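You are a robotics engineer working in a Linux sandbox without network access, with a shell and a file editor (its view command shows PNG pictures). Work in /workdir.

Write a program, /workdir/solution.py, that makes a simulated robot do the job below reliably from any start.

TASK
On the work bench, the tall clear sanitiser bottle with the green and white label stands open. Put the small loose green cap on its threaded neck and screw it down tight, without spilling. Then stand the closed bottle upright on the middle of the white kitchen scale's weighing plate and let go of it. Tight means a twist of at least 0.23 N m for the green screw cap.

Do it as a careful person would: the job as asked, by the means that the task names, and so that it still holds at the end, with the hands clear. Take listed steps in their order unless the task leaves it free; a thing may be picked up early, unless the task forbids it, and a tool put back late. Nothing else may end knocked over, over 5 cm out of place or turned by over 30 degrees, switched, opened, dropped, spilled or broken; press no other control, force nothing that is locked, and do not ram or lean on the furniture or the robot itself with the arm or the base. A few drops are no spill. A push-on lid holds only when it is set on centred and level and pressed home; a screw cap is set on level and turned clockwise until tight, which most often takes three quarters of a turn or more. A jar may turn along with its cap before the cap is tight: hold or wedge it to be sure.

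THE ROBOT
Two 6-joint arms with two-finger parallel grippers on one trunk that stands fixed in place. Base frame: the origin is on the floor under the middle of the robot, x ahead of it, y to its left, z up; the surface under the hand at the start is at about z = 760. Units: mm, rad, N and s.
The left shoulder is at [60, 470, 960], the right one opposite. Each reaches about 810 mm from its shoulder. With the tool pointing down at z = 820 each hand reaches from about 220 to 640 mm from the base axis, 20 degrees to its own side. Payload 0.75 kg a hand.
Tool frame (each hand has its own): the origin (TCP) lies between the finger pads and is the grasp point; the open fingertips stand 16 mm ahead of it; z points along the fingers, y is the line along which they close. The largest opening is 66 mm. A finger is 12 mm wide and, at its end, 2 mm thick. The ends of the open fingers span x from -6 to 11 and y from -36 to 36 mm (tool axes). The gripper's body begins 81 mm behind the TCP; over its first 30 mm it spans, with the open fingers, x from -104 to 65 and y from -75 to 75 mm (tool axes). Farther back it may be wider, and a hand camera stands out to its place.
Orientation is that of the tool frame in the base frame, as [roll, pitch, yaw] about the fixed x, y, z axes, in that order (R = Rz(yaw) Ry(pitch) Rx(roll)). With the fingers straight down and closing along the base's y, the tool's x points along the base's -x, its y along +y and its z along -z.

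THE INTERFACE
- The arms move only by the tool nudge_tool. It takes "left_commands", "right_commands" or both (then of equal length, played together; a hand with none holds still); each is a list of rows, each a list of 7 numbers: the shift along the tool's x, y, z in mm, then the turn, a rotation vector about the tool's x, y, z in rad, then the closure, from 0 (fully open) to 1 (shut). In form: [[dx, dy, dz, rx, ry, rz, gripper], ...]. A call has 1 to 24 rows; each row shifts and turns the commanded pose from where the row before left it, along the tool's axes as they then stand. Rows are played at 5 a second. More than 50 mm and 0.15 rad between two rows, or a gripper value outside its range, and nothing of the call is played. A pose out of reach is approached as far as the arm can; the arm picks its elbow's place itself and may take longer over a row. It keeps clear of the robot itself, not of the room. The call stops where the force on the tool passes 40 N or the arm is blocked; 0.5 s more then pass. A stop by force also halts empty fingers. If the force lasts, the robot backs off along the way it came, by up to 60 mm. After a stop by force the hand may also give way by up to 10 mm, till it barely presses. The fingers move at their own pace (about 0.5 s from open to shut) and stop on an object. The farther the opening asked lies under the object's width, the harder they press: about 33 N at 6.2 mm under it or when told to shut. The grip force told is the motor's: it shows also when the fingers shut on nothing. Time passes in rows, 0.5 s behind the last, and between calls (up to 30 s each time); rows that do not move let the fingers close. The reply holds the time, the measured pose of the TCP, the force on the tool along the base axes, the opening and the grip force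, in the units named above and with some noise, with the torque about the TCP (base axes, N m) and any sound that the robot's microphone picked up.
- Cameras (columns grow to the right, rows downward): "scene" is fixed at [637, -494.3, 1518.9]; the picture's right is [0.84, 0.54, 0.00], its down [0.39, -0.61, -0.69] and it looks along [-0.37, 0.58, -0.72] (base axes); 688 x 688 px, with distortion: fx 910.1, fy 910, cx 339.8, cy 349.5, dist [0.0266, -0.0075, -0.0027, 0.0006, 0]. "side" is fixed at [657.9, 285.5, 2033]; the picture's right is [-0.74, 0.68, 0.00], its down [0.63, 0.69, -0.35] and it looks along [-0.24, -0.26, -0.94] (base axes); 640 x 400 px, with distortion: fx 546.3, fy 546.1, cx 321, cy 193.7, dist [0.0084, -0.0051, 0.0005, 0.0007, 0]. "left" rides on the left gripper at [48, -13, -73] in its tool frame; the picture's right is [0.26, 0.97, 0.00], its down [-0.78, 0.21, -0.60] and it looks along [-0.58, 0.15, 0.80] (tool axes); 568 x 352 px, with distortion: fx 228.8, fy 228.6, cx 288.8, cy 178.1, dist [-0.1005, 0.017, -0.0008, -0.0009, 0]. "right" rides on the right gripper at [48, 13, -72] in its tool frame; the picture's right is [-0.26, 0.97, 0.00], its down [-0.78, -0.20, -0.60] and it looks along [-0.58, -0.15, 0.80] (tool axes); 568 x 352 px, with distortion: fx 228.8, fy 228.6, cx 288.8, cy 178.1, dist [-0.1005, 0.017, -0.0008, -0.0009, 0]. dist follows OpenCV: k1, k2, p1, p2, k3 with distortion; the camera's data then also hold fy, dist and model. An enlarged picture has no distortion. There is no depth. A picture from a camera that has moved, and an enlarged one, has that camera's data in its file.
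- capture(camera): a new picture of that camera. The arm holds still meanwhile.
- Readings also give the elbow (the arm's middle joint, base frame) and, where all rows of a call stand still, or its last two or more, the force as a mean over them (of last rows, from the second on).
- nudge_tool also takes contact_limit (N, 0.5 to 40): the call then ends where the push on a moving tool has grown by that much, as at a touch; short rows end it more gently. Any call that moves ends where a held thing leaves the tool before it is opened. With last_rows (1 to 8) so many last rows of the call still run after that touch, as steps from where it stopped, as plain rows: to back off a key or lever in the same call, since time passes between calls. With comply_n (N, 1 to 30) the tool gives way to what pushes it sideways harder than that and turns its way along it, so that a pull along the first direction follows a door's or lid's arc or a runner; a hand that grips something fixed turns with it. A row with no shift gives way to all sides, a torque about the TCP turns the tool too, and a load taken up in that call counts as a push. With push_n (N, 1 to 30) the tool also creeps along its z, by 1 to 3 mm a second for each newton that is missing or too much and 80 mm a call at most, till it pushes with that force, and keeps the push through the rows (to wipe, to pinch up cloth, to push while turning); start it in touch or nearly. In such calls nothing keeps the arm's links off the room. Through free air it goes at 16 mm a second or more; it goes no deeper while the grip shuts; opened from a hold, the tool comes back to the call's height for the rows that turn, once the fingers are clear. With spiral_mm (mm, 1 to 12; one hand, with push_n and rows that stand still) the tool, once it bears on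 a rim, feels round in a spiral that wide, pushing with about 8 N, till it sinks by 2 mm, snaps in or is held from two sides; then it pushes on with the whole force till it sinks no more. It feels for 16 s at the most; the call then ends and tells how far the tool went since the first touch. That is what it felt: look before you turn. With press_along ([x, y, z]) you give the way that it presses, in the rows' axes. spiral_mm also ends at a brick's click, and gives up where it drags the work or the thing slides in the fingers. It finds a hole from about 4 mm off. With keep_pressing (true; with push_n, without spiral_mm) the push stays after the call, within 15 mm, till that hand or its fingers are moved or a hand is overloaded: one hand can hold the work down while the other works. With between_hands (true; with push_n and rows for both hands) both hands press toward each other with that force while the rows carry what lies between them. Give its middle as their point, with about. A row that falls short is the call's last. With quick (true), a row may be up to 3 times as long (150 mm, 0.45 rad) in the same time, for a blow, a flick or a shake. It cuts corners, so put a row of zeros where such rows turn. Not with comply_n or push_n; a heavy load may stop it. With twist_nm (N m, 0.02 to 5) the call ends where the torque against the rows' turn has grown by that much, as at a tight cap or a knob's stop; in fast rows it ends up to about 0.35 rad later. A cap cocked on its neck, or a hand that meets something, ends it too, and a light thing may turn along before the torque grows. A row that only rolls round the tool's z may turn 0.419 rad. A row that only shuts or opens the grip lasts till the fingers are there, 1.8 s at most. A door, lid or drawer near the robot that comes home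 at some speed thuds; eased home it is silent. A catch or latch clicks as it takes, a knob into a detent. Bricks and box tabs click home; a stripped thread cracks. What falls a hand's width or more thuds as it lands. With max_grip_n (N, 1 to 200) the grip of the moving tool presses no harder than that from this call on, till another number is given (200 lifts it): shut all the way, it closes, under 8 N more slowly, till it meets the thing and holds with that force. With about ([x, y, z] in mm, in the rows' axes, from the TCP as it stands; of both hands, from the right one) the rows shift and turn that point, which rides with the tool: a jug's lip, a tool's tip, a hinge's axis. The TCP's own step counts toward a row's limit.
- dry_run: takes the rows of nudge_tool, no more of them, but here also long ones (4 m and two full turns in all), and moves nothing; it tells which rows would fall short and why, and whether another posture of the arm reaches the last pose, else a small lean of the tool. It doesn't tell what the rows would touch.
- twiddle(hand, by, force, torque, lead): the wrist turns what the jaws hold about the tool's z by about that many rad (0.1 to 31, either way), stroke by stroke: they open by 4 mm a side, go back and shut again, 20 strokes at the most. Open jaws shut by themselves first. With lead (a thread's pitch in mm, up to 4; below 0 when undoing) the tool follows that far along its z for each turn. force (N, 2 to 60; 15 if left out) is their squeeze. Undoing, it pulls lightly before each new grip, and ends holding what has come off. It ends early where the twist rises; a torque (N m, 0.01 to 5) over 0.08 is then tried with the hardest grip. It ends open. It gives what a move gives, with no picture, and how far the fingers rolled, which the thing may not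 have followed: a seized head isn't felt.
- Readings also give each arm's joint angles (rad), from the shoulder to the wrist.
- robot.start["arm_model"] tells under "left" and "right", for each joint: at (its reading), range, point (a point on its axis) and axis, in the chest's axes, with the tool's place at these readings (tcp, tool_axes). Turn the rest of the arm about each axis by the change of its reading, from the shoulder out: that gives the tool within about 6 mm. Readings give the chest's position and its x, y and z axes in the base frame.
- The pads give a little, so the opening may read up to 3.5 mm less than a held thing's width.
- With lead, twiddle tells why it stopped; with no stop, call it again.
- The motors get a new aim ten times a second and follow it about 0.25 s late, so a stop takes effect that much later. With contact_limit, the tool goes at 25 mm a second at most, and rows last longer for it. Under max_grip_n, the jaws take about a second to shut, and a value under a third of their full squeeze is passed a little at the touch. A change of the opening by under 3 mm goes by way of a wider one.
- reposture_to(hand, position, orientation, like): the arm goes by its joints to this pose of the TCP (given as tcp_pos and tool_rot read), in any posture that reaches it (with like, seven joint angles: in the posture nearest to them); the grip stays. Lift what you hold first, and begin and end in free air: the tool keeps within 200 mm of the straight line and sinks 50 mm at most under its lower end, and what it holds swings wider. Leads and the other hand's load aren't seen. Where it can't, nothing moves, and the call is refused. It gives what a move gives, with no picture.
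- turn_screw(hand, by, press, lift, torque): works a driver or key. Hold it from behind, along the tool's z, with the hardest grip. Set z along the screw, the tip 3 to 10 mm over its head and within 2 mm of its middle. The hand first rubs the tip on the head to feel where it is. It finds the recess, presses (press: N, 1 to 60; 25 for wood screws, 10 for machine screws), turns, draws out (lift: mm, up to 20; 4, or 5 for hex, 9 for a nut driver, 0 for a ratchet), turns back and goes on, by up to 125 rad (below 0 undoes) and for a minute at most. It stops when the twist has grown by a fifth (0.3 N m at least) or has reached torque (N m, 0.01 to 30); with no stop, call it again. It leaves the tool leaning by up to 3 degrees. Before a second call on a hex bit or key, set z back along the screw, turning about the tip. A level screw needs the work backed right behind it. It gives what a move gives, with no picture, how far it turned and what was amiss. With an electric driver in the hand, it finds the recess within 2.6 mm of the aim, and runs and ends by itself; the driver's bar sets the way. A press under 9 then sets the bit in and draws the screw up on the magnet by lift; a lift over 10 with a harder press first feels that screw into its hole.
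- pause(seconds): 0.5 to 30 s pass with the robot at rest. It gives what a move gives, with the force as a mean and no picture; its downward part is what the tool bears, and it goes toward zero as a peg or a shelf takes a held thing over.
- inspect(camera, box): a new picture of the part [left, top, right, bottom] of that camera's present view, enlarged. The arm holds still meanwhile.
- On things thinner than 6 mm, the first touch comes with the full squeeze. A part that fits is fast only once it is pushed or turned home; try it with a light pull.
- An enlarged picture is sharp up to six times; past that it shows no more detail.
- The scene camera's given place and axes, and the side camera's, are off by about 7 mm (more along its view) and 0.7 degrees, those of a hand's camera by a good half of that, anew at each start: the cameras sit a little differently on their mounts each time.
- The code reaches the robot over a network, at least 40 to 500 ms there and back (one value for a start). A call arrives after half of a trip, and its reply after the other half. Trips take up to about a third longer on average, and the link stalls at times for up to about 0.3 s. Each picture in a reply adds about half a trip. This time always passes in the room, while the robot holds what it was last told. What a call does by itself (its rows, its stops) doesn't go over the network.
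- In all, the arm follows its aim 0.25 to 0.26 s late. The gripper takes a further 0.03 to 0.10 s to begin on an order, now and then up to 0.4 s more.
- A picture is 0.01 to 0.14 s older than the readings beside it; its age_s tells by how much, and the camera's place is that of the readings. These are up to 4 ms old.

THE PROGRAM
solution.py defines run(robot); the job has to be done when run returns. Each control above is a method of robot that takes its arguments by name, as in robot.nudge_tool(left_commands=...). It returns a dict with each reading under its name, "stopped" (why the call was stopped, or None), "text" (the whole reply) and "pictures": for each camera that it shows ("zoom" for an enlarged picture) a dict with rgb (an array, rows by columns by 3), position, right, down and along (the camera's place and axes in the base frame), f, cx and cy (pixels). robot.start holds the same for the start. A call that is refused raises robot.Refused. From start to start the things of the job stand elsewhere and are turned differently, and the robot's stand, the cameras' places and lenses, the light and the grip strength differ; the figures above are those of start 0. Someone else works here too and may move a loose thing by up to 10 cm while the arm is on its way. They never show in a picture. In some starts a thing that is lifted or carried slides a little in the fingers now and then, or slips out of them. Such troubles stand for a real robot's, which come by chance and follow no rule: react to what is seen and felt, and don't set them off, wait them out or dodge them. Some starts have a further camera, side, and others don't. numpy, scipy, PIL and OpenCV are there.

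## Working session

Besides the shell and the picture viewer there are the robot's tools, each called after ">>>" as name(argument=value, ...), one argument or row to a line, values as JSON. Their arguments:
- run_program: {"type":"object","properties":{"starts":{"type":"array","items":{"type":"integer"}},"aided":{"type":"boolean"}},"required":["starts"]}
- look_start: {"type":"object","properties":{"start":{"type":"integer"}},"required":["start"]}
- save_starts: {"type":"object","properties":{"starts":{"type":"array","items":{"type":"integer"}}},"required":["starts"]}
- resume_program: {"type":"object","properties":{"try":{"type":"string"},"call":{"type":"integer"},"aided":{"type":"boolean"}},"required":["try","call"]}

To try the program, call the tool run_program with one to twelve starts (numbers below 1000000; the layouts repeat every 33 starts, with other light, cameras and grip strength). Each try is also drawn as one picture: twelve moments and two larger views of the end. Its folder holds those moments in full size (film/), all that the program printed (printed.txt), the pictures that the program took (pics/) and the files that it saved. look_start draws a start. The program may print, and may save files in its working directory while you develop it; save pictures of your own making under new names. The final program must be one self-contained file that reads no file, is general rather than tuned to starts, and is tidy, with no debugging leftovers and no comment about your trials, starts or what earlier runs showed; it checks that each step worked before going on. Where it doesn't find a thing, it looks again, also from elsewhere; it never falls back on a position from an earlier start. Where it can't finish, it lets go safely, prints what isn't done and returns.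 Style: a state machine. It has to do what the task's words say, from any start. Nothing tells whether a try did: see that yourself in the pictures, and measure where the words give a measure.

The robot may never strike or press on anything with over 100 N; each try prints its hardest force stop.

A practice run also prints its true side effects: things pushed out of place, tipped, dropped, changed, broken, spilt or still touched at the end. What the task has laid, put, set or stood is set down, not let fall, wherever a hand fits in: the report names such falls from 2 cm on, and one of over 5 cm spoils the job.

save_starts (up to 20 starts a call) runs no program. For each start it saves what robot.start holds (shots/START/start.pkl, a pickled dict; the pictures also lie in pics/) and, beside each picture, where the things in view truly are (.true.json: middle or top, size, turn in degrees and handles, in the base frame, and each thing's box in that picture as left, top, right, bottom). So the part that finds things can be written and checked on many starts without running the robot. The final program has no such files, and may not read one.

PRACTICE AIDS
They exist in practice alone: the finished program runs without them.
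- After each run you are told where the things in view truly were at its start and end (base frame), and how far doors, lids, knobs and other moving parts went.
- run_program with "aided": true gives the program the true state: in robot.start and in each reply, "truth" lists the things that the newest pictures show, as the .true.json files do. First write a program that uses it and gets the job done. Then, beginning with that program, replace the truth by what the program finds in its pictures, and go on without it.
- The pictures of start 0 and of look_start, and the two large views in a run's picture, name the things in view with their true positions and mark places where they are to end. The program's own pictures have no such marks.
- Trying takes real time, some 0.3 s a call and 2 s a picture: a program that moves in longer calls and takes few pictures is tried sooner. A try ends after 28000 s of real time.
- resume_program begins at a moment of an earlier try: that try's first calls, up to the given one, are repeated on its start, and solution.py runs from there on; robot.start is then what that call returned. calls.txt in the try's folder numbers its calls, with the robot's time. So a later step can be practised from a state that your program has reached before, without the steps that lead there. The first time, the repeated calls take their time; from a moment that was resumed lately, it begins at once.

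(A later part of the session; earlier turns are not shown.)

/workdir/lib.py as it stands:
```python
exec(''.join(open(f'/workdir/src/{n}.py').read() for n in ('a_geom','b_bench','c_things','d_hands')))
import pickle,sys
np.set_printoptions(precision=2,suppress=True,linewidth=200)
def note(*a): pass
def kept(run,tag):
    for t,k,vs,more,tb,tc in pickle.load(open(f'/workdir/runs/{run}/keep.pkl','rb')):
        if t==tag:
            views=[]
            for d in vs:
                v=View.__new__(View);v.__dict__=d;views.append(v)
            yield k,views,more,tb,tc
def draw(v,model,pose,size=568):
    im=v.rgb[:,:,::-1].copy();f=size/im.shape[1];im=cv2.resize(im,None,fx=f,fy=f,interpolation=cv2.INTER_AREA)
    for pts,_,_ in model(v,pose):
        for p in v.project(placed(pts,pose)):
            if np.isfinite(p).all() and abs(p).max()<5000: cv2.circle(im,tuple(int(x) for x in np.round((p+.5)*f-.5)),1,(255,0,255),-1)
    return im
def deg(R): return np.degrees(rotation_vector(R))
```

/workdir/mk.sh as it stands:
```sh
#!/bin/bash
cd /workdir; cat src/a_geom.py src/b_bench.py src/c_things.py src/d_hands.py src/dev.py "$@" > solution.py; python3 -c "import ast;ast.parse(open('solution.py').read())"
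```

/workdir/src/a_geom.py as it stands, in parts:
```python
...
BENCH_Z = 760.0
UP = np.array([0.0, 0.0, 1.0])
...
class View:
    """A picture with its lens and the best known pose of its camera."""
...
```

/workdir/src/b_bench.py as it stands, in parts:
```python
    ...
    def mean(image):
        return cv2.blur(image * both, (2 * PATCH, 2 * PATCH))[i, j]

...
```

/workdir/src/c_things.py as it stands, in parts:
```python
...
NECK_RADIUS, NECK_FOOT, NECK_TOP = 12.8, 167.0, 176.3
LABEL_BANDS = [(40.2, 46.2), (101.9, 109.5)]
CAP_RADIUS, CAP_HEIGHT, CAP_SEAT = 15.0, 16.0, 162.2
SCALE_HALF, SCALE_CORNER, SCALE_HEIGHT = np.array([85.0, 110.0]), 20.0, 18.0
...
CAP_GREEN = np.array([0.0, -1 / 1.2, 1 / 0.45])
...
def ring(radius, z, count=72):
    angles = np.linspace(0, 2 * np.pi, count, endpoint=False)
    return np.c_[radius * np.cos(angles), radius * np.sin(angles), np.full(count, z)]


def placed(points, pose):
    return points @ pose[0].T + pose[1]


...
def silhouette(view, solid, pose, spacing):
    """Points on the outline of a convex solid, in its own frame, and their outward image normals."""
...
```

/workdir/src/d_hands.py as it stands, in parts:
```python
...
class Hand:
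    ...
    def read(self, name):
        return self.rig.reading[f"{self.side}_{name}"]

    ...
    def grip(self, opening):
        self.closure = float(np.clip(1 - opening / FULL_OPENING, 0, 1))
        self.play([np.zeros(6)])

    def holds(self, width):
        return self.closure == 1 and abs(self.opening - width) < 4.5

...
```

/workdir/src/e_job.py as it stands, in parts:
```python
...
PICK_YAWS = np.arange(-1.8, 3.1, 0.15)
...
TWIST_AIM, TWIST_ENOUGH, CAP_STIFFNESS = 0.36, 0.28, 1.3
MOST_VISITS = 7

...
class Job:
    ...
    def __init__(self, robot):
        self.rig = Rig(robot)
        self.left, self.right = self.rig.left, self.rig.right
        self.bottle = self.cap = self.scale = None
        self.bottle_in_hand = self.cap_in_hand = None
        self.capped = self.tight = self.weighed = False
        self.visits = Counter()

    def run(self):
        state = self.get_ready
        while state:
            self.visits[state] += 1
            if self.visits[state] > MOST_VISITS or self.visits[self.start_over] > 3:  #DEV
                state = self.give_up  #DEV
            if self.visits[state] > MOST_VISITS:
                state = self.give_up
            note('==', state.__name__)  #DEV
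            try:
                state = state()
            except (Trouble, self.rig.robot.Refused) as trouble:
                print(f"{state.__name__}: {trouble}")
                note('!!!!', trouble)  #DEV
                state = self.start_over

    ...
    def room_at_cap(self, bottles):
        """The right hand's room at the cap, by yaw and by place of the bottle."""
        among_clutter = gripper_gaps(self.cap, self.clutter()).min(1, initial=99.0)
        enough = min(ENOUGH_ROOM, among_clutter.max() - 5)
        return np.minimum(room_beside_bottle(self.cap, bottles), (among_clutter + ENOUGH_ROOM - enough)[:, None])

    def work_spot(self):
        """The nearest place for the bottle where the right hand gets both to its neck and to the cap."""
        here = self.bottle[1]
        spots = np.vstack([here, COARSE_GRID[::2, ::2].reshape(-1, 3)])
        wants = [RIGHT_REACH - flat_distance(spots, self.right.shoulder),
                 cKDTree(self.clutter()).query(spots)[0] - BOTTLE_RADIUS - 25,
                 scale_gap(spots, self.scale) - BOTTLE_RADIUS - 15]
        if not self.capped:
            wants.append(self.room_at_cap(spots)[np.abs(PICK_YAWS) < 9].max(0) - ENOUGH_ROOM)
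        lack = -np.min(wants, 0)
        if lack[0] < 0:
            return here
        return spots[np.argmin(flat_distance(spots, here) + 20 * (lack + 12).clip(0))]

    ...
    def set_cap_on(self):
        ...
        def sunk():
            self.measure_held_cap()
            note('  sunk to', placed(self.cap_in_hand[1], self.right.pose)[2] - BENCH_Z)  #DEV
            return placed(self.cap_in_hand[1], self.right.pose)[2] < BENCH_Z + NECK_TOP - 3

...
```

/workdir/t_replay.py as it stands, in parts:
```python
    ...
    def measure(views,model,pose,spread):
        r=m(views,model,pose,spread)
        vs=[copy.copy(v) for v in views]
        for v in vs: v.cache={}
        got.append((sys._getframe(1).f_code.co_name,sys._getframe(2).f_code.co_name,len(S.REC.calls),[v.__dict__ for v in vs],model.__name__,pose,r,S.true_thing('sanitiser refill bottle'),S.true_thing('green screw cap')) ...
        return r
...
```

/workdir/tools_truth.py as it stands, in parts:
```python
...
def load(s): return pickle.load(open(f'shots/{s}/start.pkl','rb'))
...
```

```bash
cd /workdir && cat >> lib.py <<'E'
def measures(run):
    for f1,f2,k,vs,model,pose,r,tb,tc in pickle.load(open(f'{run}/measures.pkl','rb')):
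        views=[]
        for d in vs:
            v=View.__new__(View);v.__dict__=d;views.append(v)
        yield f1,f2,k,views,model,pose,r,tb,tc
E
cat > t_z.py <<'E'
from lib import *
import lib
R=[]
def capmodel(r,h):
    solid=np.vstack([ring(r,16-h),ring(r,15),ring(r-1,16)])
    return lambda view,pose:[(*silhouette(view,solid,pose,1.5),CAP_GREEN)]
for run in sys.argv[1:]:
    M=list(measures(run))
    i=[k for k,m in enumerate(M) if m[0]=='set_cap_on'][0]
    _,_,k,views,_,pose,r,tb,tc=M[i]
    free=np.r_[0.03,0.03,0,5,5,5]
    a,ca=measure([v for v in views if v.camera=='left'],open_bottle_edges,r[0],free)
    b,cb=measure([v for v in views if v.camera=='scene'],open_bottle_edges,r[0],free)
    c,cc=measure(views,open_bottle_edges,r[0],free)
    top=lambda p: placed(NECK_TOP*UP,p)
    _,_,k,cviews,_,cpose,cr,tb,tc=M[i-1]
    capT=np.r_[tc['centre'][:2],np.mean(tc['foot_top_z'])-8.1]
    e=[measure(cviews,capmodel(rr,16),cr[0],np.r_[0,0,0,4,4,4])[0][1]-capT for rr in (15,14.6)]
    print(run[5:],[v.camera[0] for v in views],'left',top(a)-top(r[0]),round(ca,2),'scene',top(b)-top(r[0]),round(cb,2),'all',top(c)-top(r[0]),'cap err',*e)
    R.append([(top(a)-top(r[0]))[2],(top(b)-top(r[0]))[2],(top(c)-top(r[0]))[2],e[0][2],e[1][2]])
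R=np.array(R);print(R.mean(0),R.std(0));print(np.corrcoef(R.T))
for j in range(3): 
    p=np.polyfit(R[:,j],R[:,4],1);print(p,(R[:,4]-np.polyval(p,R[:,j])).std(),(R[:,4]-R[:,j]).std())
E
export OMP_NUM_THREADS=1; python3 t_z.py runs/013_* runs/014_*
```

```text
013_start40 ['l', 's'] left [-0.22 -0.58  0.67] 0.39 scene [-2.03 -2.37 -2.4 ] 0.51 all [0.21 0.33 0.99] cap err [ 2.73 -4.01 -1.88] [ 1.75 -3.66  0.05]
013_start41 ['l', 's'] left [-0.62  0.54 -0.8 ] 0.37 scene [-2.82  2.41 -6.68] 0.68 all [-0.12  0.42 -0.92] cap err [ 1.13  1.09 -2.47] [ 0.08  1.39 -0.48]
013_start43 ['l', 's'] left [-0.2  -0.41 -0.65] 0.46 scene [-0.7   0.45 -3.39] 0.46 all [ 0.36 -0.65 -1.25] cap err [-0.19 -0.17 -2.53] [-1.4   0.24 -0.48]
013_start45 ['l', 's'] left [-0.41 -0.45  1.64] 0.39 scene [-2.35  2.44 -4.91] 0.62 all [ 0.05 -0.14  0.45] cap err [ 5.26 -0.71 -2.53] [ 4.1  -0.47 -0.54]
013_start49 ['l', 's'] left [-0.71  0.4   0.08] 0.41 scene [ 1.36 -0.61  0.58] 0.41 all [-0.04  0.06 -0.46] cap err [ 7.14  4.74 -0.85] [6.01 4.95 1.24]
013_start53 ['l', 's'] left [-1.76 -2.94 -3.32] 0.39 scene [-12.31  -7.77 -17.2 ] 0.6 all [-1.68 -1.36 -2.4 ] cap err [ 3.97 -0.78 -6.1 ] [ 2.8  -0.46 -4.22]
013_start56 ['l', 's'] left [-0.39  0.47  0.9 ] 0.43 scene [ 4.75 -2.79  4.31] 0.46 all [-0.1  -0.04  0.12] cap err [-0.13  2.94  0.24] [-1.22  3.14  2.07]
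013_start57 ['l', 's'] left [-0.04  0.25  0.89] 0.34 scene [0.35 0.31 0.57] 0.58 all [0.17 0.18 0.51] cap err [-1.85  2.38  0.41] [-2.8   2.58  2.11]
013_start60 ['l', 's'] left [ 0.27 -0.75  0.76] 0.43 scene [1.61 1.58 2.78] 0.4 all [0.2  0.38 0.82] cap err [-0.23 -0.02  0.23] [-1.34  0.18  2.09]
013_start63 ['l', 's'] left [-0.63  0.92 -0.9 ] 0.37 scene [-0.05  1.79 -1.49] 0.68 all [-0.18  1.12 -0.87] cap err [ 2.12  3.44 -1.67] [1.03 3.74 0.52]
014_start67 ['l', 's'] left [-0.67 -2.26 -1.12] 0.43 scene [-1.76 -2.76 -3.93] 0.42 all [-0.35 -0.77 -0.92] cap err [ 0.25 -0.34 -2.86] [-0.87 -0.1  -0.93]
014_start68 ['l', 's'] left [ 0.23 -0.06 -2.57] 0.39 scene [ 4.65  3.54 -4.68] 0.58 all [ 0.48  0.49 -1.  ] cap err [ 6.96  2.17 -4.54] [ 5.7   2.46 -2.52]
014_start69 ['l', 's'] left [-0.65 -1.58 -2.24] 0.48 scene [ -6.6   -7.78 -10.9 ] 0.55 all [-0.52 -0.42 -1.56] cap err [ 5.91 -1.45 -5.07] [ 4.76 -1.22 -2.94]
014_start70 ['l', 's'] left [-0.81 -1.4  -0.98] 0.4 scene [-0.94 -0.9  -2.04] 0.44 all [-0.26 -0.55 -0.98] cap err [ 2.58 -5.9  -1.19] [ 1.66 -5.62  0.69]
014_start71 ['l', 's'] left [-0.08  0.04  0.79] 0.5 scene [-0.55 -0.39 -0.66] 0.47 all [0.04 0.33 0.72] cap err [ 1.33 -0.2   0.44] [0.29 0.01 2.33]
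014_start72 ['l', 's'] left [-0.26  1.02  0.37] 0.39 scene [-0.02  0.29 -0.57] 0.7 all [ 0.02  0.11 -0.24] cap err [-2.43  4.67  0.31] [-3.37  4.86  2.13]
014_start75 ['l', 's'] left [-0.54  0.16 -0.35] 0.39 scene [-2.64  0.83 -4.05] 0.62 all [-0.1   0.01 -0.19] cap err [ 1.1  -4.36 -1.42] [ 0.01 -4.07  0.44]
014_start77 ['l', 's'] left [-0.3  -0.29  0.21] 0.4 scene [-0.2  -0.06 -0.49] 0.47 all [-0.02 -0.02 -0.05] cap err [-1.02 -0.84 -0.09] [-2.   -0.56  1.64]
014_start79 ['l', 's'] left [-0.76  0.09 -1.55] 0.4 scene [-4.15  1.33 -6.86] 0.64 all [-0.51  0.23 -1.07] cap err [ 2.94  2.92 -2.92] [ 1.78  3.14 -1.04]
014_start80 ['l', 's'] left [-1.73  0.87 -1.13] 0.36 scene [-4.43  4.37 -8.25] 0.67 all [-0.99  0.61 -1.39] cap err [ 3.54  0.73 -2.66] [ 2.45  1.01 -0.83]
014_start81 ['l', 's'] left [1.47 0.02 2.39] 0.42 scene [1.97 0.26 2.68] 0.61 all [1.77 0.13 2.57] cap err [ 0.77  1.43 -1.65] [-0.27  1.58  0.19]
014_start83 ['l', 's'] left [-0.75 -1.08 -1.2 ] 0.5 scene [-6.79 -4.58 -9.8 ] 0.51 all [-0.52 -0.47 -1.07] cap err [ 3.51  2.94 -3.49] [ 2.21  3.17 -1.44]
[-0.37 -3.52 -0.37 -1.92  0.  ] [1.36 4.93 1.06 1.79 1.74]
[[1.   0.78 0.91 0.77 0.76]
 [0.78 1.   0.75 0.87 0.88]
 [0.91 0.75 1.   0.64 0.63]
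 [0.77 0.87 0.64 1.   1.  ]
 [0.76 0.88 0.63 1.   1.  ]]
[0.98 0.36] 1.1224078095042336 1.1228578918368886
[0.31 1.09] 0.8353466730506608 3.505557670077138
[1.03 0.39] 1.3527513661007278 1.353103747333669
```

```bash
cd /workdir && python3 - <<'E'
import re
p='src/c_things.py'; s=open(p).read()
s=s.replace("CAP_RADIUS, CAP_HEIGHT, CAP_SEAT = 15.0, 16.0, 162.2","CAP_RADIUS, CAP_HEIGHT, CAP_SEAT, THREAD_PITCH = 14.6, 16.0, 162.2, 4.0")
open(p,'w').write(s)
p='src/d_hands.py'; s=open(p).read()
s=s.replace('''    def holds(self, width):
''','''    def unscrew(self):
        """Turn what is held anticlockwise until it comes off its thread."""
        self.rig.reading = self.rig.robot.twiddle(hand=self.side, by=-14.0, force=30.0, lead=-THREAD_PITCH)
        note('  twiddle', self.rig.reading['text'][-400:])  #DEV
        self.slack = np.zeros(6)
        self.grip(0)

    def holds(self, width):
''')
open(p,'w').write(s)
p='src/e_job.py'; s=open(p).read()
s=s.replace("MOST_VISITS = 7","MOST_VISITS = 14")
s=s.replace('''            if self.visits[state] > MOST_VISITS or self.visits[self.start_over] > 3:  #DEV
                state = self.give_up  #DEV
''','''            if self.visits[self.start_over] > 8:  #DEV
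                state = self.give_up  #DEV
''')
s=s.replace("self.bottle_in_hand = self.cap_in_hand = None\n        self.capped = self.tight = self.weighed = False","self.bottle_in_hand = self.cap_in_hand = self.cap_taken_from = None\n        self.capped = self.tight = False")
s=s.replace("self.room_at_cap(spots)[np.abs(PICK_YAWS) < 9].max(0)","self.room_at_cap(spots).max(0)")
s=s.replace("[2] < BENCH_Z + NECK_TOP - 3","[2] < BENCH_Z + NECK_TOP - 5")
open(p,'w').write(s)
E
./mk.sh src/e_job.py
```

```text
(no output)
```

>>> run_program(
  starts=[84,85,87,88,91,92,94,95,97,98,66,108],
  aided=true,
)

```text
start 84: the program ran to its end; ended at 167 s after 165 calls; force stops 0; side effects: none; picture: runs/015_start84/film.png
truly, at the start (base frame, mm): sanitiser refill bottle middle [366.0, -57.0, 848.0], turned -127.0 degrees; kitchen scale pan top [520.0, 162.0, 778.0], turned 180.0 degrees; green screw cap middle [480.0, -140.0, 768.0], turned 180.0 degrees; kitchen scale tare button middle [465.0, 266.0, 779.0], slid to -0.0 (shut 0.0, open 2.0); pink spray button middle [620.0, -80.0, 871.0], slid to -0.0 (shut 0.0, open 5.0); kitchen scale middle [520.0, 180.0, 769.0], turned 180.0 degrees; clear spray cover middle [620.0, -80.0, 867.0], turned -170.0 degrees; small orange pump middle [625.0, -165.0, 871.0], slid to -0.0 (shut 0.0, open 6.0); white spray button middle [620.0, -250.0, 871.0], slid to -0.0 (shut 0.0, open 5.0); orange pump top middle [620.0, -165.0, 812.0], turned 4.0 degrees; clear spray cover middle [620.0, -250.0, 867.0], turned 165.0 degrees; pink spray top middle [620.0, -80.0, 813.0], turned -170.0 degrees; white spray top middle [620.0, -250.0, 813.0], turned 165.0 degrees
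truly, at the end (base frame, mm): sanitiser refill bottle middle [523.0, 162.0, 866.0], turned -129.0 degrees; kitchen scale pan top [520.0, 162.0, 778.0], turned 180.0 degrees; green screw cap middle [523.0, 162.0, 948.0], turned 135.0 degrees; kitchen scale tare button middle [465.0, 266.0, 779.0], slid to -0.0 (shut 0.0, open 2.0); kitchen scale middle [520.0, 180.0, 769.0], turned 180.0 degrees; large white pump head middle [631.0, -390.0, 992.0], slid to -0.0 (shut 0.0, open 14.0); large white pump top middle [635.0, -395.0, 869.0], turned -146.0 degrees; white spray button middle [620.0, -250.0, 871.0], slid to -0.0 (shut 0.0, open 5.0); clear spray cover middle [620.0, -250.0, 867.0], turned 165.0 degrees; white spray top middle [620.0, -250.0, 813.0], turned 165.0 degrees; blue spray button middle [770.0, 40.0, 871.0], slid to -0.0 (shut 0.0, open 5.0); clear spray cover middle [770.0, 40.0, 867.0], turned 180.0 degrees; small orange pump middle [625.0, -165.0, 871.0], slid to -0.0 (shut 0.0, open 6.0); blue spray top middle [770.0, 40.0, 813.0], turned 180.0 degrees; orange pump top middle [620.0, -165.0, 812.0], turned 4.0 degrees; large white-topped pump bottle middle [635.0, -395.0, 858.0], turned -146.0 degrees
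truly, parts that move: kitchen scale tare button slides from 0 (shut) to 2 (open) mm: -0 at the start, -0 to -0 on the way, -0 at the end; pink spray button slides from 0 (shut) to 5 (open) mm: -0 at the start, -0 to -0 on the way, -0 at the end; small orange pump slides from 0 (shut) to 6 (open) mm: -0 at the start, -0 to -0 on the way, -0 at the end; white spray button slides from 0 (shut) to 5 (open) mm: -0 at the start, -0 to -0 on the way, -0 at the end; large white pump head slides from 0 (shut) to 14 (open) mm: -0 at the start, -0 to -0 on the way, -0 at the end; blue spray button slides from 0 (shut) to 5 (open) mm: -0 at the start, -0 to -0 on the way, -0 at the end
Done: the closed bottle stands 3 mm from the middle of the weighing plate.

start 85: the program ran to its end; ended at 220 s after 177 calls; force stops 0; side effects: none; picture: runs/015_start85/film.png
truly, at the start (base frame, mm): sanitiser refill bottle middle [383.0, -57.0, 848.0], turned 97.0 degrees; kitchen scale pan top [470.0, 112.0, 778.0], turned -180.0 degrees; kitchen scale tare button middle [415.0, 216.0, 779.0], slid to -0.0 (shut 0.0, open 2.0); green screw cap middle [430.0, -190.0, 768.0], turned -180.0 degrees; pink spray button middle [570.0, -130.0, 871.0], slid to -0.0 (shut 0.0, open 5.0); clear spray cover middle [570.0, -130.0, 867.0], turned -170.0 degrees; kitchen scale middle [470.0, 130.0, 769.0], turned -180.0 degrees; small orange pump middle [575.0, -215.0, 871.0], slid to -0.0 (shut 0.0, open 6.0); pink spray top middle [570.0, -130.0, 813.0], turned -170.0 degrees; orange pump top middle [570.0, -215.0, 812.0], turned 4.0 degrees; white spray button middle [570.0, -300.0, 871.0], slid to -0.0 (shut 0.0, open 5.0); clear spray cover middle [570.0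, -300.0, 867.0], turned 165.0 degrees; small pink-topped spray bottle middle [570.0, -130.0, 805.0], turned -170.0 degrees; white spray top middle [570.0, -300.0, 813.0], turned 165.0 degrees; small orange-topped lotion bottle middle [570.0, -215.0, 805.0], turned 4.0 degrees; small white-topped spray bottle middle [570.0, -300.0, 805.0], turned 165.0 degrees
truly, at the end (base frame, mm): sanitiser refill bottle middle [473.0, 108.0, 866.0], turned 99.0 degrees; kitchen scale pan top [470.0, 112.0, 778.0], turned -180.0 degrees; green screw cap middle [473.0, 108.0, 948.0], turned -101.0 degrees; kitchen scale tare button middle [415.0, 216.0, 779.0], slid to -0.0 (shut 0.0, open 2.0); kitchen scale middle [470.0, 130.0, 769.0], turned -180.0 degrees; large white pump head middle [581.0, -440.0, 992.0], slid to -0.0 (shut 0.0, open 14.0); white spray button middle [570.0, -300.0, 871.0], slid to -0.0 (shut 0.0, open 5.0); clear spray cover middle [570.0, -300.0, 867.0], turned 165.0 degrees; small orange pump middle [575.0, -215.0, 871.0], slid to -0.0 (shut 0.0, open 6.0); white spray top middle [570.0, -300.0, 813.0], turned 165.0 degrees; large white pump top middle [585.0, -445.0, 869.0], turned -146.0 degrees; orange pump top middle [570.0, -215.0, 812.0], turned 4.0 degrees; pink spray button middle [570.0, -130.0, 871.0], slid to -0.0 (shut 0.0, open 5.0); clear spray cover middle [570.0, -130.0, 867.0], turned -170.0 degrees; small white-topped spray bottle middle [570.0, -300.0, 805.0], turned 165.0 degrees; pink spray top middle [570.0, -130.0, 813.0], turned -170.0 degrees
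truly, parts that move: kitchen scale tare button slides from 0 (shut) to 2 (open) mm: -0 at the start, -0 to -0 on the way, -0 at the end; pink spray button slides from 0 (shut) to 5 (open) mm: -0 at the start, -0 to -0 on the way, -0 at the end; small orange pump slides from 0 (shut) to 6 (open) mm: -0 at the start, -0 to -0 on the way, -0 at the end; white spray button slides from 0 (shut) to 5 (open) mm: -0 at the start, -0 to -0 on the way, -0 at the end; large white pump head slides from 0 (shut) to 14 (open) mm: -0 at the start, -0 to -0 on the way, -0 at the end; blue spray button slides from 0 (shut) to 5 (open) mm: -0 at the start, -0 to -0 on the way, -0 at the end
Done: the closed bottle stands 5 mm from the middle of the weighing plate.

start 87: the program ran to its end; ended at 135 s after 157 calls; force stops 0; side effects: none; picture: runs/015_start87/film.png
truly, at the start (base frame, mm): sanitiser refill bottle middle [344.0, -67.0, 848.0], turned 157.0 degrees; kitchen scale pan top [470.0, 112.0, 778.0], turned -180.0 degrees; kitchen scale tare button middle [415.0, 216.0, 779.0], slid to -0.0 (shut 0.0, open 2.0); kitchen scale middle [470.0, 130.0, 769.0], turned -180.0 degrees; small orange pump middle [575.0, -215.0, 871.0], slid to -0.0 (shut 0.0, open 6.0); white spray button middle [570.0, -300.0, 871.0], slid to -0.0 (shut 0.0, open 5.0); clear spray cover middle [570.0, -300.0, 867.0], turned 165.0 degrees; green screw cap middle [430.0, -190.0, 768.0], turned -180.0 degrees; large white pump head middle [581.0, -440.0, 992.0], slid to -0.0 (shut 0.0, open 14.0); pink spray button middle [570.0, -130.0, 871.0], slid to -0.0 (shut 0.0, open 5.0); clear spray cover middle [570.0, -130.0, 867.0], turned -170.0 degrees; orange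 pump top middle [570.0, -215.0, 812.0], turned 4.0 degrees; white spray top middle [570.0, -300.0, 813.0], turned 165.0 degrees; pink spray top middle [570.0, -130.0, 813.0], turned -170.0 degrees; large white pump top middle [585.0, -445.0, 869.0], turned -146.0 degrees; small orange-topped lotion bottle middle [570.0, -215.0, 805.0], turned 4.0 degrees
truly, at the end (base frame, mm): sanitiser refill bottle middle [477.0, 111.0, 866.0], turned 157.0 degrees; kitchen scale pan top [470.0, 112.0, 778.0], turned -180.0 degrees; green screw cap middle [477.0, 111.0, 948.0], turned -100.0 degrees; kitchen scale tare button middle [415.0, 216.0, 779.0], slid to -0.0 (shut 0.0, open 2.0); kitchen scale middle [470.0, 130.0, 769.0], turned -180.0 degrees; large white pump head middle [581.0, -440.0, 992.0], slid to -0.0 (shut 0.0, open 14.0); white spray button middle [570.0, -300.0, 871.0], slid to -0.0 (shut 0.0, open 5.0); clear spray cover middle [570.0, -300.0, 867.0], turned 165.0 degrees; small orange pump middle [575.0, -215.0, 871.0], slid to -0.0 (shut 0.0, open 6.0); white spray top middle [570.0, -300.0, 813.0], turned 165.0 degrees; large white pump top middle [585.0, -445.0, 869.0], turned -146.0 degrees; orange pump top middle [570.0, -215.0, 812.0], turned 4.0 degrees; pink spray button middle [570.0, -130.0, 871.0], slid to -0.0 (shut 0.0, open 5.0); clear spray cover middle [570.0, -130.0, 867.0], turned -170.0 degrees; small white-topped spray bottle middle [570.0, -300.0, 805.0], turned 165.0 degrees; pink spray top middle [570.0, -130.0, 813.0], turned -170.0 degrees
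truly, parts that move: kitchen scale tare button slides from 0 (shut) to 2 (open) mm: -0 at the start, -0 to -0 on the way, -0 at the end; small orange pump slides from 0 (shut) to 6 (open) mm: -0 at the start, -0 to -0 on the way, -0 at the end; white spray button slides from 0 (shut) to 5 (open) mm: -0 at the start, -0 to -0 on the way, -0 at the end; large white pump head slides from 0 (shut) to 14 (open) mm: -0 at the start, -0 to -0 on the way, -0 at the end; pink spray button slides from 0 (shut) to 5 (open) mm: -0 at the start, -0 to -0 on the way, -0 at the end; blue spray button slides from 0 (shut) to 5 (open) mm: -0 at the start, -0 to -0 on the way, -0 at the end
Done: the closed bottle stands 6 mm from the middle of the weighing plate.

start 88: the program ran to its end; ended at 189 s after 179 calls; force stops 0; side effects: none; picture: runs/015_start88/film.png
truly, at the start (base frame, mm): sanitiser refill bottle middle [434.0, -52.0, 848.0], turned -35.0 degrees; kitchen scale pan top [470.0, 112.0, 778.0], turned 180.0 degrees; green screw cap middle [430.0, -190.0, 768.0], turned 180.0 degrees; kitchen scale middle [470.0, 130.0, 769.0], turned 180.0 degrees; kitchen scale tare button middle [415.0, 216.0, 779.0], slid to -0.0 (shut 0.0, open 2.0); pink spray button middle [570.0, -130.0, 871.0], slid to -0.0 (shut 0.0, open 5.0); clear spray cover middle [570.0, -130.0, 867.0], turned -170.0 degrees; small orange pump middle [575.0, -215.0, 871.0], slid to -0.0 (shut 0.0, open 6.0); pink spray top middle [570.0, -130.0, 813.0], turned -170.0 degrees; orange pump top middle [570.0, -215.0, 812.0], turned 4.0 degrees; white spray button middle [570.0, -300.0, 871.0], slid to -0.0 (shut 0.0, open 5.0); clear spray cover middle [570.0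, -300.0, 867.0], turned 165.0 degrees; white spray top middle [570.0, -300.0, 813.0], turned 165.0 degrees; small pink-topped spray bottle middle [570.0, -130.0, 805.0], turned -170.0 degrees; small orange-topped lotion bottle middle [570.0, -215.0, 805.0], turned 4.0 degrees; small white-topped spray bottle middle [570.0, -300.0, 805.0], turned 165.0 degrees
truly, at the end (base frame, mm): sanitiser refill bottle middle [464.0, 112.0, 866.0], turned -37.0 degrees; kitchen scale pan top [470.0, 112.0, 778.0], turned 180.0 degrees; green screw cap middle [464.0, 112.0, 948.0], turned 173.0 degrees; kitchen scale tare button middle [415.0, 216.0, 779.0], slid to -0.0 (shut 0.0, open 2.0); kitchen scale middle [470.0, 130.0, 769.0], turned 180.0 degrees; large white pump head middle [581.0, -440.0, 992.0], slid to -0.0 (shut 0.0, open 14.0); white spray button middle [570.0, -300.0, 871.0], slid to -0.0 (shut 0.0, open 5.0); clear spray cover middle [570.0, -300.0, 867.0], turned 165.0 degrees; small orange pump middle [575.0, -215.0, 871.0], slid to -0.0 (shut 0.0, open 6.0); large white pump top middle [585.0, -445.0, 869.0], turned -146.0 degrees; white spray top middle [570.0, -300.0, 813.0], turned 165.0 degrees; orange pump top middle [570.0, -215.0, 812.0], turned 4.0 degrees; pink spray button middle [570.0, -130.0, 871.0], slid to -0.0 (shut 0.0, open 5.0); clear spray cover middle [570.0, -130.0, 867.0], turned -170.0 degrees; small white-topped spray bottle middle [570.0, -300.0, 805.0], turned 165.0 degrees; pink spray top middle [570.0, -130.0, 813.0], turned -170.0 degrees
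truly, parts that move: kitchen scale tare button slides from 0 (shut) to 2 (open) mm: -0 at the start, -0 to -0 on the way, -0 at the end; pink spray button slides from 0 (shut) to 5 (open) mm: -0 at the start, -0 to -0 on the way, -0 at the end; small orange pump slides from 0 (shut) to 6 (open) mm: -0 at the start, -0 to -0 on the way, -0 at the end; white spray button slides from 0 (shut) to 5 (open) mm: -0 at the start, -0 to -0 on the way, -0 at the end; large white pump head slides from 0 (shut) to 14 (open) mm: -0 at the start, -0 to -0 on the way, -0 at the end; blue spray button slides from 0 (shut) to 5 (open) mm: -0 at the start, -0 to -0 on the way, -0 at the end
Done: the closed bottle stands 8 mm from the middle of the weighing plate.

start 91: the program ran to its end; ended at 149 s after 166 calls; force stops 0; side effects: none; picture: runs/015_start91/film.png
truly, at the start (base frame, mm): sanitiser refill bottle middle [392.0, -40.0, 848.0], turned -158.0 degrees; kitchen scale pan top [470.0, 112.0, 778.0], turned 180.0 degrees; kitchen scale tare button middle [415.0, 216.0, 779.0], slid to -0.0 (shut 0.0, open 2.0); kitchen scale middle [470.0, 130.0, 769.0], turned 180.0 degrees; green screw cap middle [430.0, -190.0, 768.0], turned 180.0 degrees; pink spray button middle [570.0, -130.0, 871.0], slid to -0.0 (shut 0.0, open 5.0); clear spray cover middle [570.0, -130.0, 867.0], turned -170.0 degrees; pink spray top middle [570.0, -130.0, 813.0], turned -170.0 degrees; small orange pump middle [575.0, -215.0, 871.0], slid to -0.0 (shut 0.0, open 6.0); orange pump top middle [570.0, -215.0, 812.0], turned 4.0 degrees; white spray button middle [570.0, -300.0, 871.0], slid to -0.0 (shut 0.0, open 5.0); clear spray cover middle [570.0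, -300.0, 867.0], turned 165.0 degrees; small pink-topped spray bottle middle [570.0, -130.0, 805.0], turned -170.0 degrees; small orange-topped lotion bottle middle [570.0, -215.0, 805.0], turned 4.0 degrees; white spray top middle [570.0, -300.0, 813.0], turned 165.0 degrees; blue spray button middle [720.0, -10.0, 871.0], slid to -0.0 (shut 0.0, open 5.0)
truly, at the end (base frame, mm): sanitiser refill bottle middle [468.0, 112.0, 866.0], turned -160.0 degrees; kitchen scale pan top [470.0, 112.0, 778.0], turned 180.0 degrees; green screw cap middle [468.0, 112.0, 948.0], turned -95.0 degrees; kitchen scale tare button middle [415.0, 216.0, 779.0], slid to -0.0 (shut 0.0, open 2.0); kitchen scale middle [470.0, 130.0, 769.0], turned 180.0 degrees; large white pump head middle [581.0, -440.0, 992.0], slid to -0.0 (shut 0.0, open 14.0); white spray button middle [570.0, -300.0, 871.0], slid to -0.0 (shut 0.0, open 5.0); clear spray cover middle [570.0, -300.0, 867.0], turned 165.0 degrees; small orange pump middle [575.0, -215.0, 871.0], slid to -0.0 (shut 0.0, open 6.0); white spray top middle [570.0, -300.0, 813.0], turned 165.0 degrees; large white pump top middle [585.0, -445.0, 869.0], turned -146.0 degrees; orange pump top middle [570.0, -215.0, 812.0], turned 4.0 degrees; pink spray button middle [570.0, -130.0, 871.0], slid to -0.0 (shut 0.0, open 5.0); clear spray cover middle [570.0, -130.0, 867.0], turned -170.0 degrees; small white-topped spray bottle middle [570.0, -300.0, 805.0], turned 165.0 degrees; pink spray top middle [570.0, -130.0, 813.0], turned -170.0 degrees
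truly, parts that move: kitchen scale tare button slides from 0 (shut) to 2 (open) mm: -0 at the start, -0 to -0 on the way, -0 at the end; pink spray button slides from 0 (shut) to 5 (open) mm: -0 at the start, -0 to -0 on the way, -0 at the end; small orange pump slides from 0 (shut) to 6 (open) mm: -0 at the start, -0 to -0 on the way, -0 at the end; white spray button slides from 0 (shut) to 5 (open) mm: -0 at the start, -0 to -0 on the way, -0 at the end; blue spray button slides from 0 (shut) to 5 (open) mm: -0 at the start, -0 to -0 on the way, -0 at the end; large white pump head slides from 0 (shut) to 14 (open) mm: -0 at the start, -0 to -0 on the way, -0 at the end
Done: the closed bottle stands 4 mm from the middle of the weighing plate.

start 92: the program ran to its end; ended at 166 s after 175 calls; force stops 0; side effects: none; picture: runs/015_start92/film.png
truly, at the start (base frame, mm): sanitiser refill bottle middle [390.0, -55.0, 848.0], turned -34.0 degrees; kitchen scale pan top [470.0, 112.0, 778.0], turned 180.0 degrees; small orange pump middle [575.0, -215.0, 871.0], slid to -0.0 (shut 0.0, open 6.0); green screw cap middle [430.0, -190.0, 768.0], turned 180.0 degrees; pink spray button middle [570.0, -130.0, 871.0], slid to -0.0 (shut 0.0, open 5.0); clear spray cover middle [570.0, -130.0, 867.0], turned -170.0 degrees; white spray button middle [570.0, -300.0, 871.0], slid to -0.0 (shut 0.0, open 5.0); clear spray cover middle [570.0, -300.0, 867.0], turned 165.0 degrees; orange pump top middle [570.0, -215.0, 812.0], turned 4.0 degrees; kitchen scale tare button middle [415.0, 216.0, 779.0], slid to -0.0 (shut 0.0, open 2.0); pink spray top middle [570.0, -130.0, 813.0], turned -170.0 degrees; white spray top middle [570.0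, -300.0, 813.0], turned 165.0 degrees; kitchen scale middle [470.0, 130.0, 769.0], turned 180.0 degrees; small orange-topped lotion bottle middle [570.0, -215.0, 805.0], turned 4.0 degrees; large white pump head middle [581.0, -440.0, 992.0], slid to -0.0 (shut 0.0, open 14.0); small pink-topped spray bottle middle [570.0, -130.0, 805.0], turned -170.0 degrees
truly, at the end (base frame, mm): sanitiser refill bottle middle [476.0, 111.0, 866.0], turned -34.0 degrees; kitchen scale pan top [470.0, 112.0, 778.0], turned 180.0 degrees; green screw cap middle [476.0, 111.0, 948.0], turned 173.0 degrees; kitchen scale tare button middle [415.0, 216.0, 779.0], slid to -0.0 (shut 0.0, open 2.0); kitchen scale middle [470.0, 130.0, 769.0], turned 180.0 degrees; large white pump head middle [581.0, -440.0, 992.0], slid to -0.0 (shut 0.0, open 14.0); white spray button middle [570.0, -300.0, 871.0], slid to -0.0 (shut 0.0, open 5.0); clear spray cover middle [570.0, -300.0, 867.0], turned 165.0 degrees; small orange pump middle [575.0, -215.0, 871.0], slid to -0.0 (shut 0.0, open 6.0); large white pump top middle [585.0, -445.0, 869.0], turned -146.0 degrees; white spray top middle [570.0, -300.0, 813.0], turned 165.0 degrees; orange pump top middle [570.0, -215.0, 812.0], turned 4.0 degrees; pink spray button middle [570.0, -130.0, 871.0], slid to -0.0 (shut 0.0, open 5.0); clear spray cover middle [570.0, -130.0, 867.0], turned -170.0 degrees; small white-topped spray bottle middle [570.0, -300.0, 805.0], turned 165.0 degrees; large white-topped pump bottle middle [585.0, -445.0, 858.0], turned -146.0 degrees
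truly, parts that move: small orange pump slides from 0 (shut) to 6 (open) mm: -0 at the start, -0 to -0 on the way, -0 at the end; pink spray button slides from 0 (shut) to 5 (open) mm: -0 at the start, -0 to -0 on the way, -0 at the end; white spray button slides from 0 (shut) to 5 (open) mm: -0 at the start, -0 to -0 on the way, -0 at the end; kitchen scale tare button slides from 0 (shut) to 2 (open) mm: -0 at the start, -0 to -0 on the way, -0 at the end; large white pump head slides from 0 (shut) to 14 (open) mm: -0 at the start, -0 to -0 on the way, -0 at the end; blue spray button slides from 0 (shut) to 5 (open) mm: -0 at the start, -0 to -0 on the way, -0 at the end
Done: the closed bottle stands 6 mm from the middle of the weighing plate.

start 94: the program ran to its end; ended at 176 s after 175 calls; force stops 0; side effects: none; picture: runs/015_start94/film.png
truly, at the start (base frame, mm): sanitiser refill bottle middle [347.0, -32.0, 848.0], turned -5.0 degrees; kitchen scale pan top [470.0, 112.0, 778.0], turned -180.0 degrees; kitchen scale tare button middle [415.0, 216.0, 779.0], slid to -0.0 (shut 0.0, open 2.0); kitchen scale middle [470.0, 130.0, 769.0], turned -180.0 degrees; pink spray button middle [570.0, -130.0, 871.0], slid to -0.0 (shut 0.0, open 5.0); green screw cap middle [430.0, -190.0, 768.0], turned -180.0 degrees; clear spray cover middle [570.0, -130.0, 867.0], turned -170.0 degrees; small orange pump middle [575.0, -215.0, 871.0], slid to -0.0 (shut 0.0, open 6.0); pink spray top middle [570.0, -130.0, 813.0], turned -170.0 degrees; orange pump top middle [570.0, -215.0, 812.0], turned 4.0 degrees; white spray button middle [570.0, -300.0, 871.0], slid to -0.0 (shut 0.0, open 5.0); clear spray cover middle [570.0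, -300.0, 867.0], turned 165.0 degrees; white spray top middle [570.0, -300.0, 813.0], turned 165.0 degrees; small pink-topped spray bottle middle [570.0, -130.0, 805.0], turned -170.0 degrees; small orange-topped lotion bottle middle [570.0, -215.0, 805.0], turned 4.0 degrees; large white pump head middle [581.0, -440.0, 992.0], slid to -0.0 (shut 0.0, open 14.0)
truly, at the end (base frame, mm): sanitiser refill bottle middle [471.0, 112.0, 866.0], turned -3.0 degrees; kitchen scale pan top [470.0, 112.0, 778.0], turned -180.0 degrees; green screw cap middle [471.0, 112.0, 948.0], turned -104.0 degrees; kitchen scale tare button middle [415.0, 216.0, 779.0], slid to -0.0 (shut 0.0, open 2.0); kitchen scale middle [470.0, 130.0, 769.0], turned -180.0 degrees; large white pump head middle [581.0, -440.0, 992.0], slid to -0.0 (shut 0.0, open 14.0); white spray button middle [570.0, -300.0, 871.0], slid to -0.0 (shut 0.0, open 5.0); clear spray cover middle [570.0, -300.0, 867.0], turned 165.0 degrees; small orange pump middle [575.0, -215.0, 871.0], slid to -0.0 (shut 0.0, open 6.0); white spray top middle [570.0, -300.0, 813.0], turned 165.0 degrees; large white pump top middle [585.0, -445.0, 869.0], turned -146.0 degrees; orange pump top middle [570.0, -215.0, 812.0], turned 4.0 degrees; pink spray button middle [570.0, -130.0, 871.0], slid to -0.0 (shut 0.0, open 5.0); clear spray cover middle [570.0, -130.0, 867.0], turned -170.0 degrees; small white-topped spray bottle middle [570.0, -300.0, 805.0], turned 165.0 degrees; pink spray top middle [570.0, -130.0, 813.0], turned -170.0 degrees
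truly, parts that move: kitchen scale tare button slides from 0 (shut) to 2 (open) mm: -0 at the start, -0 to -0 on the way, -0 at the end; pink spray button slides from 0 (shut) to 5 (open) mm: -0 at the start, -0 to -0 on the way, -0 at the end; small orange pump slides from 0 (shut) to 6 (open) mm: -0 at the start, -0 to -0 on the way, -0 at the end; white spray button slides from 0 (shut) to 5 (open) mm: -0 at the start, -0 to -0 on the way, -0 at the end; large white pump head slides from 0 (shut) to 14 (open) mm: -0 at the start, -0 to -0 on the way, -0 at the end; blue spray button slides from 0 (shut) to 5 (open) mm: -0 at the start, -0 to -0 on the way, -0 at the end
Done: the closed bottle stands 2 mm from the middle of the weighing plate.

start 95: the program ran to its end; ended at 192 s after 182 calls; force stops 0; side effects: none; picture: runs/015_start95/film.png
truly, at the start (base frame, mm): sanitiser refill bottle middle [475.0, -88.0, 848.0], turned 133.0 degrees; kitchen scale pan top [470.0, 112.0, 778.0], turned -180.0 degrees; kitchen scale tare button middle [415.0, 216.0, 779.0], slid to -0.0 (shut 0.0, open 2.0); kitchen scale middle [470.0, 130.0, 769.0], turned -180.0 degrees; small orange pump middle [575.0, -215.0, 871.0], slid to -0.0 (shut 0.0, open 6.0); white spray button middle [570.0, -300.0, 871.0], slid to -0.0 (shut 0.0, open 5.0); clear spray cover middle [570.0, -300.0, 867.0], turned 165.0 degrees; pink spray button middle [570.0, -130.0, 871.0], slid to -0.0 (shut 0.0, open 5.0); clear spray cover middle [570.0, -130.0, 867.0], turned -170.0 degrees; green screw cap middle [430.0, -190.0, 768.0], turned -180.0 degrees; orange pump top middle [570.0, -215.0, 812.0], turned 4.0 degrees; large white pump head middle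 [581.0, -440.0, 992.0], slid to -0.0 (shut 0.0, open 14.0); white spray top middle [570.0, -300.0, 813.0], turned 165.0 degrees; pink spray top middle [570.0, -130.0, 813.0], turned -170.0 degrees; large white pump top middle [585.0, -445.0, 869.0], turned -146.0 degrees; small orange-topped lotion bottle middle [570.0, -215.0, 805.0], turned 4.0 degrees
truly, at the end (base frame, mm): sanitiser refill bottle middle [471.0, 109.0, 866.0], turned 131.0 degrees; kitchen scale pan top [470.0, 112.0, 778.0], turned -180.0 degrees; green screw cap middle [471.0, 109.0, 948.0], turned -131.0 degrees; kitchen scale tare button middle [415.0, 216.0, 779.0], slid to -0.0 (shut 0.0, open 2.0); kitchen scale middle [470.0, 130.0, 769.0], turned -180.0 degrees; large white pump head middle [581.0, -440.0, 992.0], slid to -0.0 (shut 0.0, open 14.0); white spray button middle [570.0, -300.0, 871.0], slid to -0.0 (shut 0.0, open 5.0); clear spray cover middle [570.0, -300.0, 867.0], turned 165.0 degrees; small orange pump middle [575.0, -215.0, 871.0], slid to -0.0 (shut 0.0, open 6.0); white spray top middle [570.0, -300.0, 813.0], turned 165.0 degrees; large white pump top middle [585.0, -445.0, 869.0], turned -146.0 degrees; orange pump top middle [570.0, -215.0, 812.0], turned 4.0 degrees; pink spray button middle [570.0, -130.0, 871.0], slid to -0.0 (shut 0.0, open 5.0); clear spray cover middle [570.0, -130.0, 867.0], turned -170.0 degrees; small white-topped spray bottle middle [570.0, -300.0, 805.0], turned 165.0 degrees; pink spray top middle [570.0, -130.0, 813.0], turned -170.0 degrees
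truly, parts that move: kitchen scale tare button slides from 0 (shut) to 2 (open) mm: -0 at the start, -0 to -0 on the way, -0 at the end; small orange pump slides from 0 (shut) to 6 (open) mm: -0 at the start, -0 to -0 on the way, -0 at the end; white spray button slides from 0 (shut) to 5 (open) mm: -0 at the start, -0 to -0 on the way, -0 at the end; pink spray button slides from 0 (shut) to 5 (open) mm: -0 at the start, -0 to -0 on the way, -0 at the end; large white pump head slides from 0 (shut) to 14 (open) mm: -0 at the start, -0 to -0 on the way, -0 at the end; blue spray button slides from 0 (shut) to 5 (open) mm: -0 at the start, -0 to -0 on the way, -0 at the end
Done: the closed bottle stands 4 mm from the middle of the weighing plate.

start 97: the program ran to its end; ended at 356 s after 267 calls; force stops 0; side effects: none; picture: runs/015_start97/film.png
truly, at the start (base frame, mm): sanitiser refill bottle middle [452.0, -90.0, 848.0], turned 148.0 degrees; kitchen scale pan top [470.0, 112.0, 778.0], turned 180.0 degrees; kitchen scale middle [470.0, 130.0, 769.0], turned 180.0 degrees; kitchen scale tare button middle [415.0, 216.0, 779.0], slid to -0.0 (shut 0.0, open 2.0); pink spray button middle [570.0, -130.0, 871.0], slid to -0.0 (shut 0.0, open 5.0); clear spray cover middle [570.0, -130.0, 867.0], turned -170.0 degrees; pink spray top middle [570.0, -130.0, 813.0], turned -170.0 degrees; green screw cap middle [430.0, -190.0, 768.0], turned 180.0 degrees; small orange pump middle [575.0, -215.0, 871.0], slid to -0.0 (shut 0.0, open 6.0); small pink-topped spray bottle middle [570.0, -130.0, 805.0], turned -170.0 degrees; white spray button middle [570.0, -300.0, 871.0], slid to -0.0 (shut 0.0, open 5.0); clear spray cover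 middle [570.0, -300.0, 867.0], turned 165.0 degrees; orange pump top middle [570.0, -215.0, 812.0], turned 4.0 degrees; large white pump head middle [581.0, -440.0, 992.0], slid to -0.0 (shut 0.0, open 14.0); white spray top middle [570.0, -300.0, 813.0], turned 165.0 degrees; blue spray button middle [720.0, -10.0, 871.0], slid to -0.0 (shut 0.0, open 5.0)
truly, at the end (base frame, mm): sanitiser refill bottle middle [477.0, 111.0, 866.0], turned 162.0 degrees; kitchen scale pan top [470.0, 112.0, 778.0], turned 180.0 degrees; green screw cap middle [477.0, 111.0, 948.0], turned -103.0 degrees; kitchen scale tare button middle [415.0, 216.0, 779.0], slid to -0.0 (shut 0.0, open 2.0); kitchen scale middle [470.0, 130.0, 769.0], turned 180.0 degrees; large white pump head middle [581.0, -440.0, 992.0], slid to -0.0 (shut 0.0, open 14.0); white spray button middle [570.0, -300.0, 871.0], slid to -0.0 (shut 0.0, open 5.0); clear spray cover middle [570.0, -300.0, 867.0], turned 165.0 degrees; small orange pump middle [575.0, -215.0, 871.0], slid to -0.0 (shut 0.0, open 6.0); white spray top middle [570.0, -300.0, 813.0], turned 165.0 degrees; large white pump top middle [585.0, -445.0, 869.0], turned -146.0 degrees; orange pump top middle [570.0, -215.0, 812.0], turned 4.0 degrees; pink spray button middle [570.0, -130.0, 871.0], slid to -0.0 (shut 0.0, open 5.0); clear spray cover middle [570.0, -130.0, 867.0], turned -170.0 degrees; small white-topped spray bottle middle [570.0, -300.0, 805.0], turned 165.0 degrees; pink spray top middle [570.0, -130.0, 813.0], turned -170.0 degrees
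truly, parts that move: kitchen scale tare button slides from 0 (shut) to 2 (open) mm: -0 at the start, -0 to -0 on the way, -0 at the end; pink spray button slides from 0 (shut) to 5 (open) mm: -0 at the start, -0 to -0 on the way, -0 at the end; small orange pump slides from 0 (shut) to 6 (open) mm: -0 at the start, -0 to -0 on the way, -0 at the end; white spray button slides from 0 (shut) to 5 (open) mm: -0 at the start, -0 to -0 on the way, -0 at the end; large white pump head slides from 0 (shut) to 14 (open) mm: -0 at the start, -0 to -0 on the way, -0 at the end; blue spray button slides from 0 (shut) to 5 (open) mm: -0 at the start, -0 to -0 on the way, -0 at the end
shift_bottle: stopped in row 8 (left hand): the held thing left the tool; the commanded pose is now the measured one
shift_bottle: stopped in row 1 (left hand): the held thing left the tool; the commanded pose is now the measured one
shift_bottle: stopped in row 1 (left hand): the held thing left the tool; the commanded pose is now the measured one
shift_bottle: stopped in row 1 (left hand): the held thing left the tool; the commanded pose is now the measured one
Done: the closed bottle stands 6 mm from the middle of the weighing plate.

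start 98: the program ran to its end; ended at 280 s after 246 calls; force stops 0; side effects: refill gel tipped; refill gel was dropped, not set down; picture: runs/015_start98/film.png
truly, at the start (base frame, mm): sanitiser refill bottle middle [352.0, -38.0, 848.0], turned -107.0 degrees; kitchen scale pan top [470.0, 112.0, 778.0], turned -180.0 degrees; green screw cap middle [430.0, -190.0, 768.0], turned -180.0 degrees; kitchen scale middle [470.0, 130.0, 769.0], turned -180.0 degrees; kitchen scale tare button middle [415.0, 216.0, 779.0], slid to -0.0 (shut 0.0, open 2.0); pink spray button middle [570.0, -130.0, 871.0], slid to -0.0 (shut 0.0, open 5.0); clear spray cover middle [570.0, -130.0, 867.0], turned -170.0 degrees; small orange pump middle [575.0, -215.0, 871.0], slid to -0.0 (shut 0.0, open 6.0); pink spray top middle [570.0, -130.0, 813.0], turned -170.0 degrees; orange pump top middle [570.0, -215.0, 812.0], turned 4.0 degrees; white spray button middle [570.0, -300.0, 871.0], slid to -0.0 (shut 0.0, open 5.0); clear spray cover middle [570.0, -300.0, 867.0], turned 165.0 degrees; small pink-topped spray bottle middle [570.0, -130.0, 805.0], turned -170.0 degrees; white spray top middle [570.0, -300.0, 813.0], turned 165.0 degrees; small orange-topped lotion bottle middle [570.0, -215.0, 805.0], turned 4.0 degrees; small white-topped spray bottle middle [570.0, -300.0, 805.0], turned 165.0 degrees
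truly, at the end (base frame, mm): sanitiser refill bottle middle [342.0, -95.0, 794.0], turned -16.0 degrees; kitchen scale pan top [470.0, 112.0, 778.0], turned 180.0 degrees; large white pump head middle [581.0, -440.0, 992.0], slid to -0.0 (shut 0.0, open 14.0); large white pump top middle [585.0, -445.0, 869.0], turned -146.0 degrees; white spray button middle [570.0, -300.0, 871.0], slid to -0.0 (shut 0.0, open 5.0); clear spray cover middle [570.0, -300.0, 867.0], turned 165.0 degrees; white spray top middle [570.0, -300.0, 813.0], turned 165.0 degrees; kitchen scale middle [470.0, 130.0, 769.0], turned 180.0 degrees; large white-topped pump bottle middle [585.0, -445.0, 858.0], turned -146.0 degrees; small orange pump middle [575.0, -215.0, 871.0], slid to -0.0 (shut 0.0, open 6.0); kitchen scale tare button middle [415.0, 216.0, 779.0], slid to -0.0 (shut 0.0, open 2.0); orange pump top middle [570.0, -215.0, 812.0], turned 4.0 degrees; blue spray button middle [720.0, -10.0, 871.0], slid to -0.0 (shut 0.0, open 5.0); clear spray cover middle [720.0, -10.0, 867.0], turned 180.0 degrees; small white-topped spray bottle middle [570.0, -300.0, 805.0], turned 165.0 degrees; blue spray top middle [720.0, -10.0, 813.0], turned 180.0 degrees
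truly, parts that move: kitchen scale tare button slides from 0 (shut) to 2 (open) mm: -0 at the start, -0 to -0 on the way, -0 at the end; pink spray button slides from 0 (shut) to 5 (open) mm: -0 at the start, -0 to -0 on the way, -0 at the end; small orange pump slides from 0 (shut) to 6 (open) mm: -0 at the start, -0 to -0 on the way, -0 at the end; white spray button slides from 0 (shut) to 5 (open) mm: -0 at the start, -0 to -0 on the way, -0 at the end; large white pump head slides from 0 (shut) to 14 (open) mm: -0 at the start, -0 to -0 on the way, -0 at the end; blue spray button slides from 0 (shut) to 5 (open) mm: -0 at the start, -0 to -0 on the way, -0 at the end
carry_bottle: stopped in row 13 (left hand): the held thing left the tool; the commanded pose is now the measured one
survey: the bottle does not show
reach_bottle: the bottle is not where it was
survey: the bottle does not show
survey: the bottle does not show
reach_bottle: the bottle is not where it was
survey: the bottle does not show
survey: the bottle does not show
reach_bottle: the bottle is not where it was
Not done: the bottle is not on the middle of the scale.

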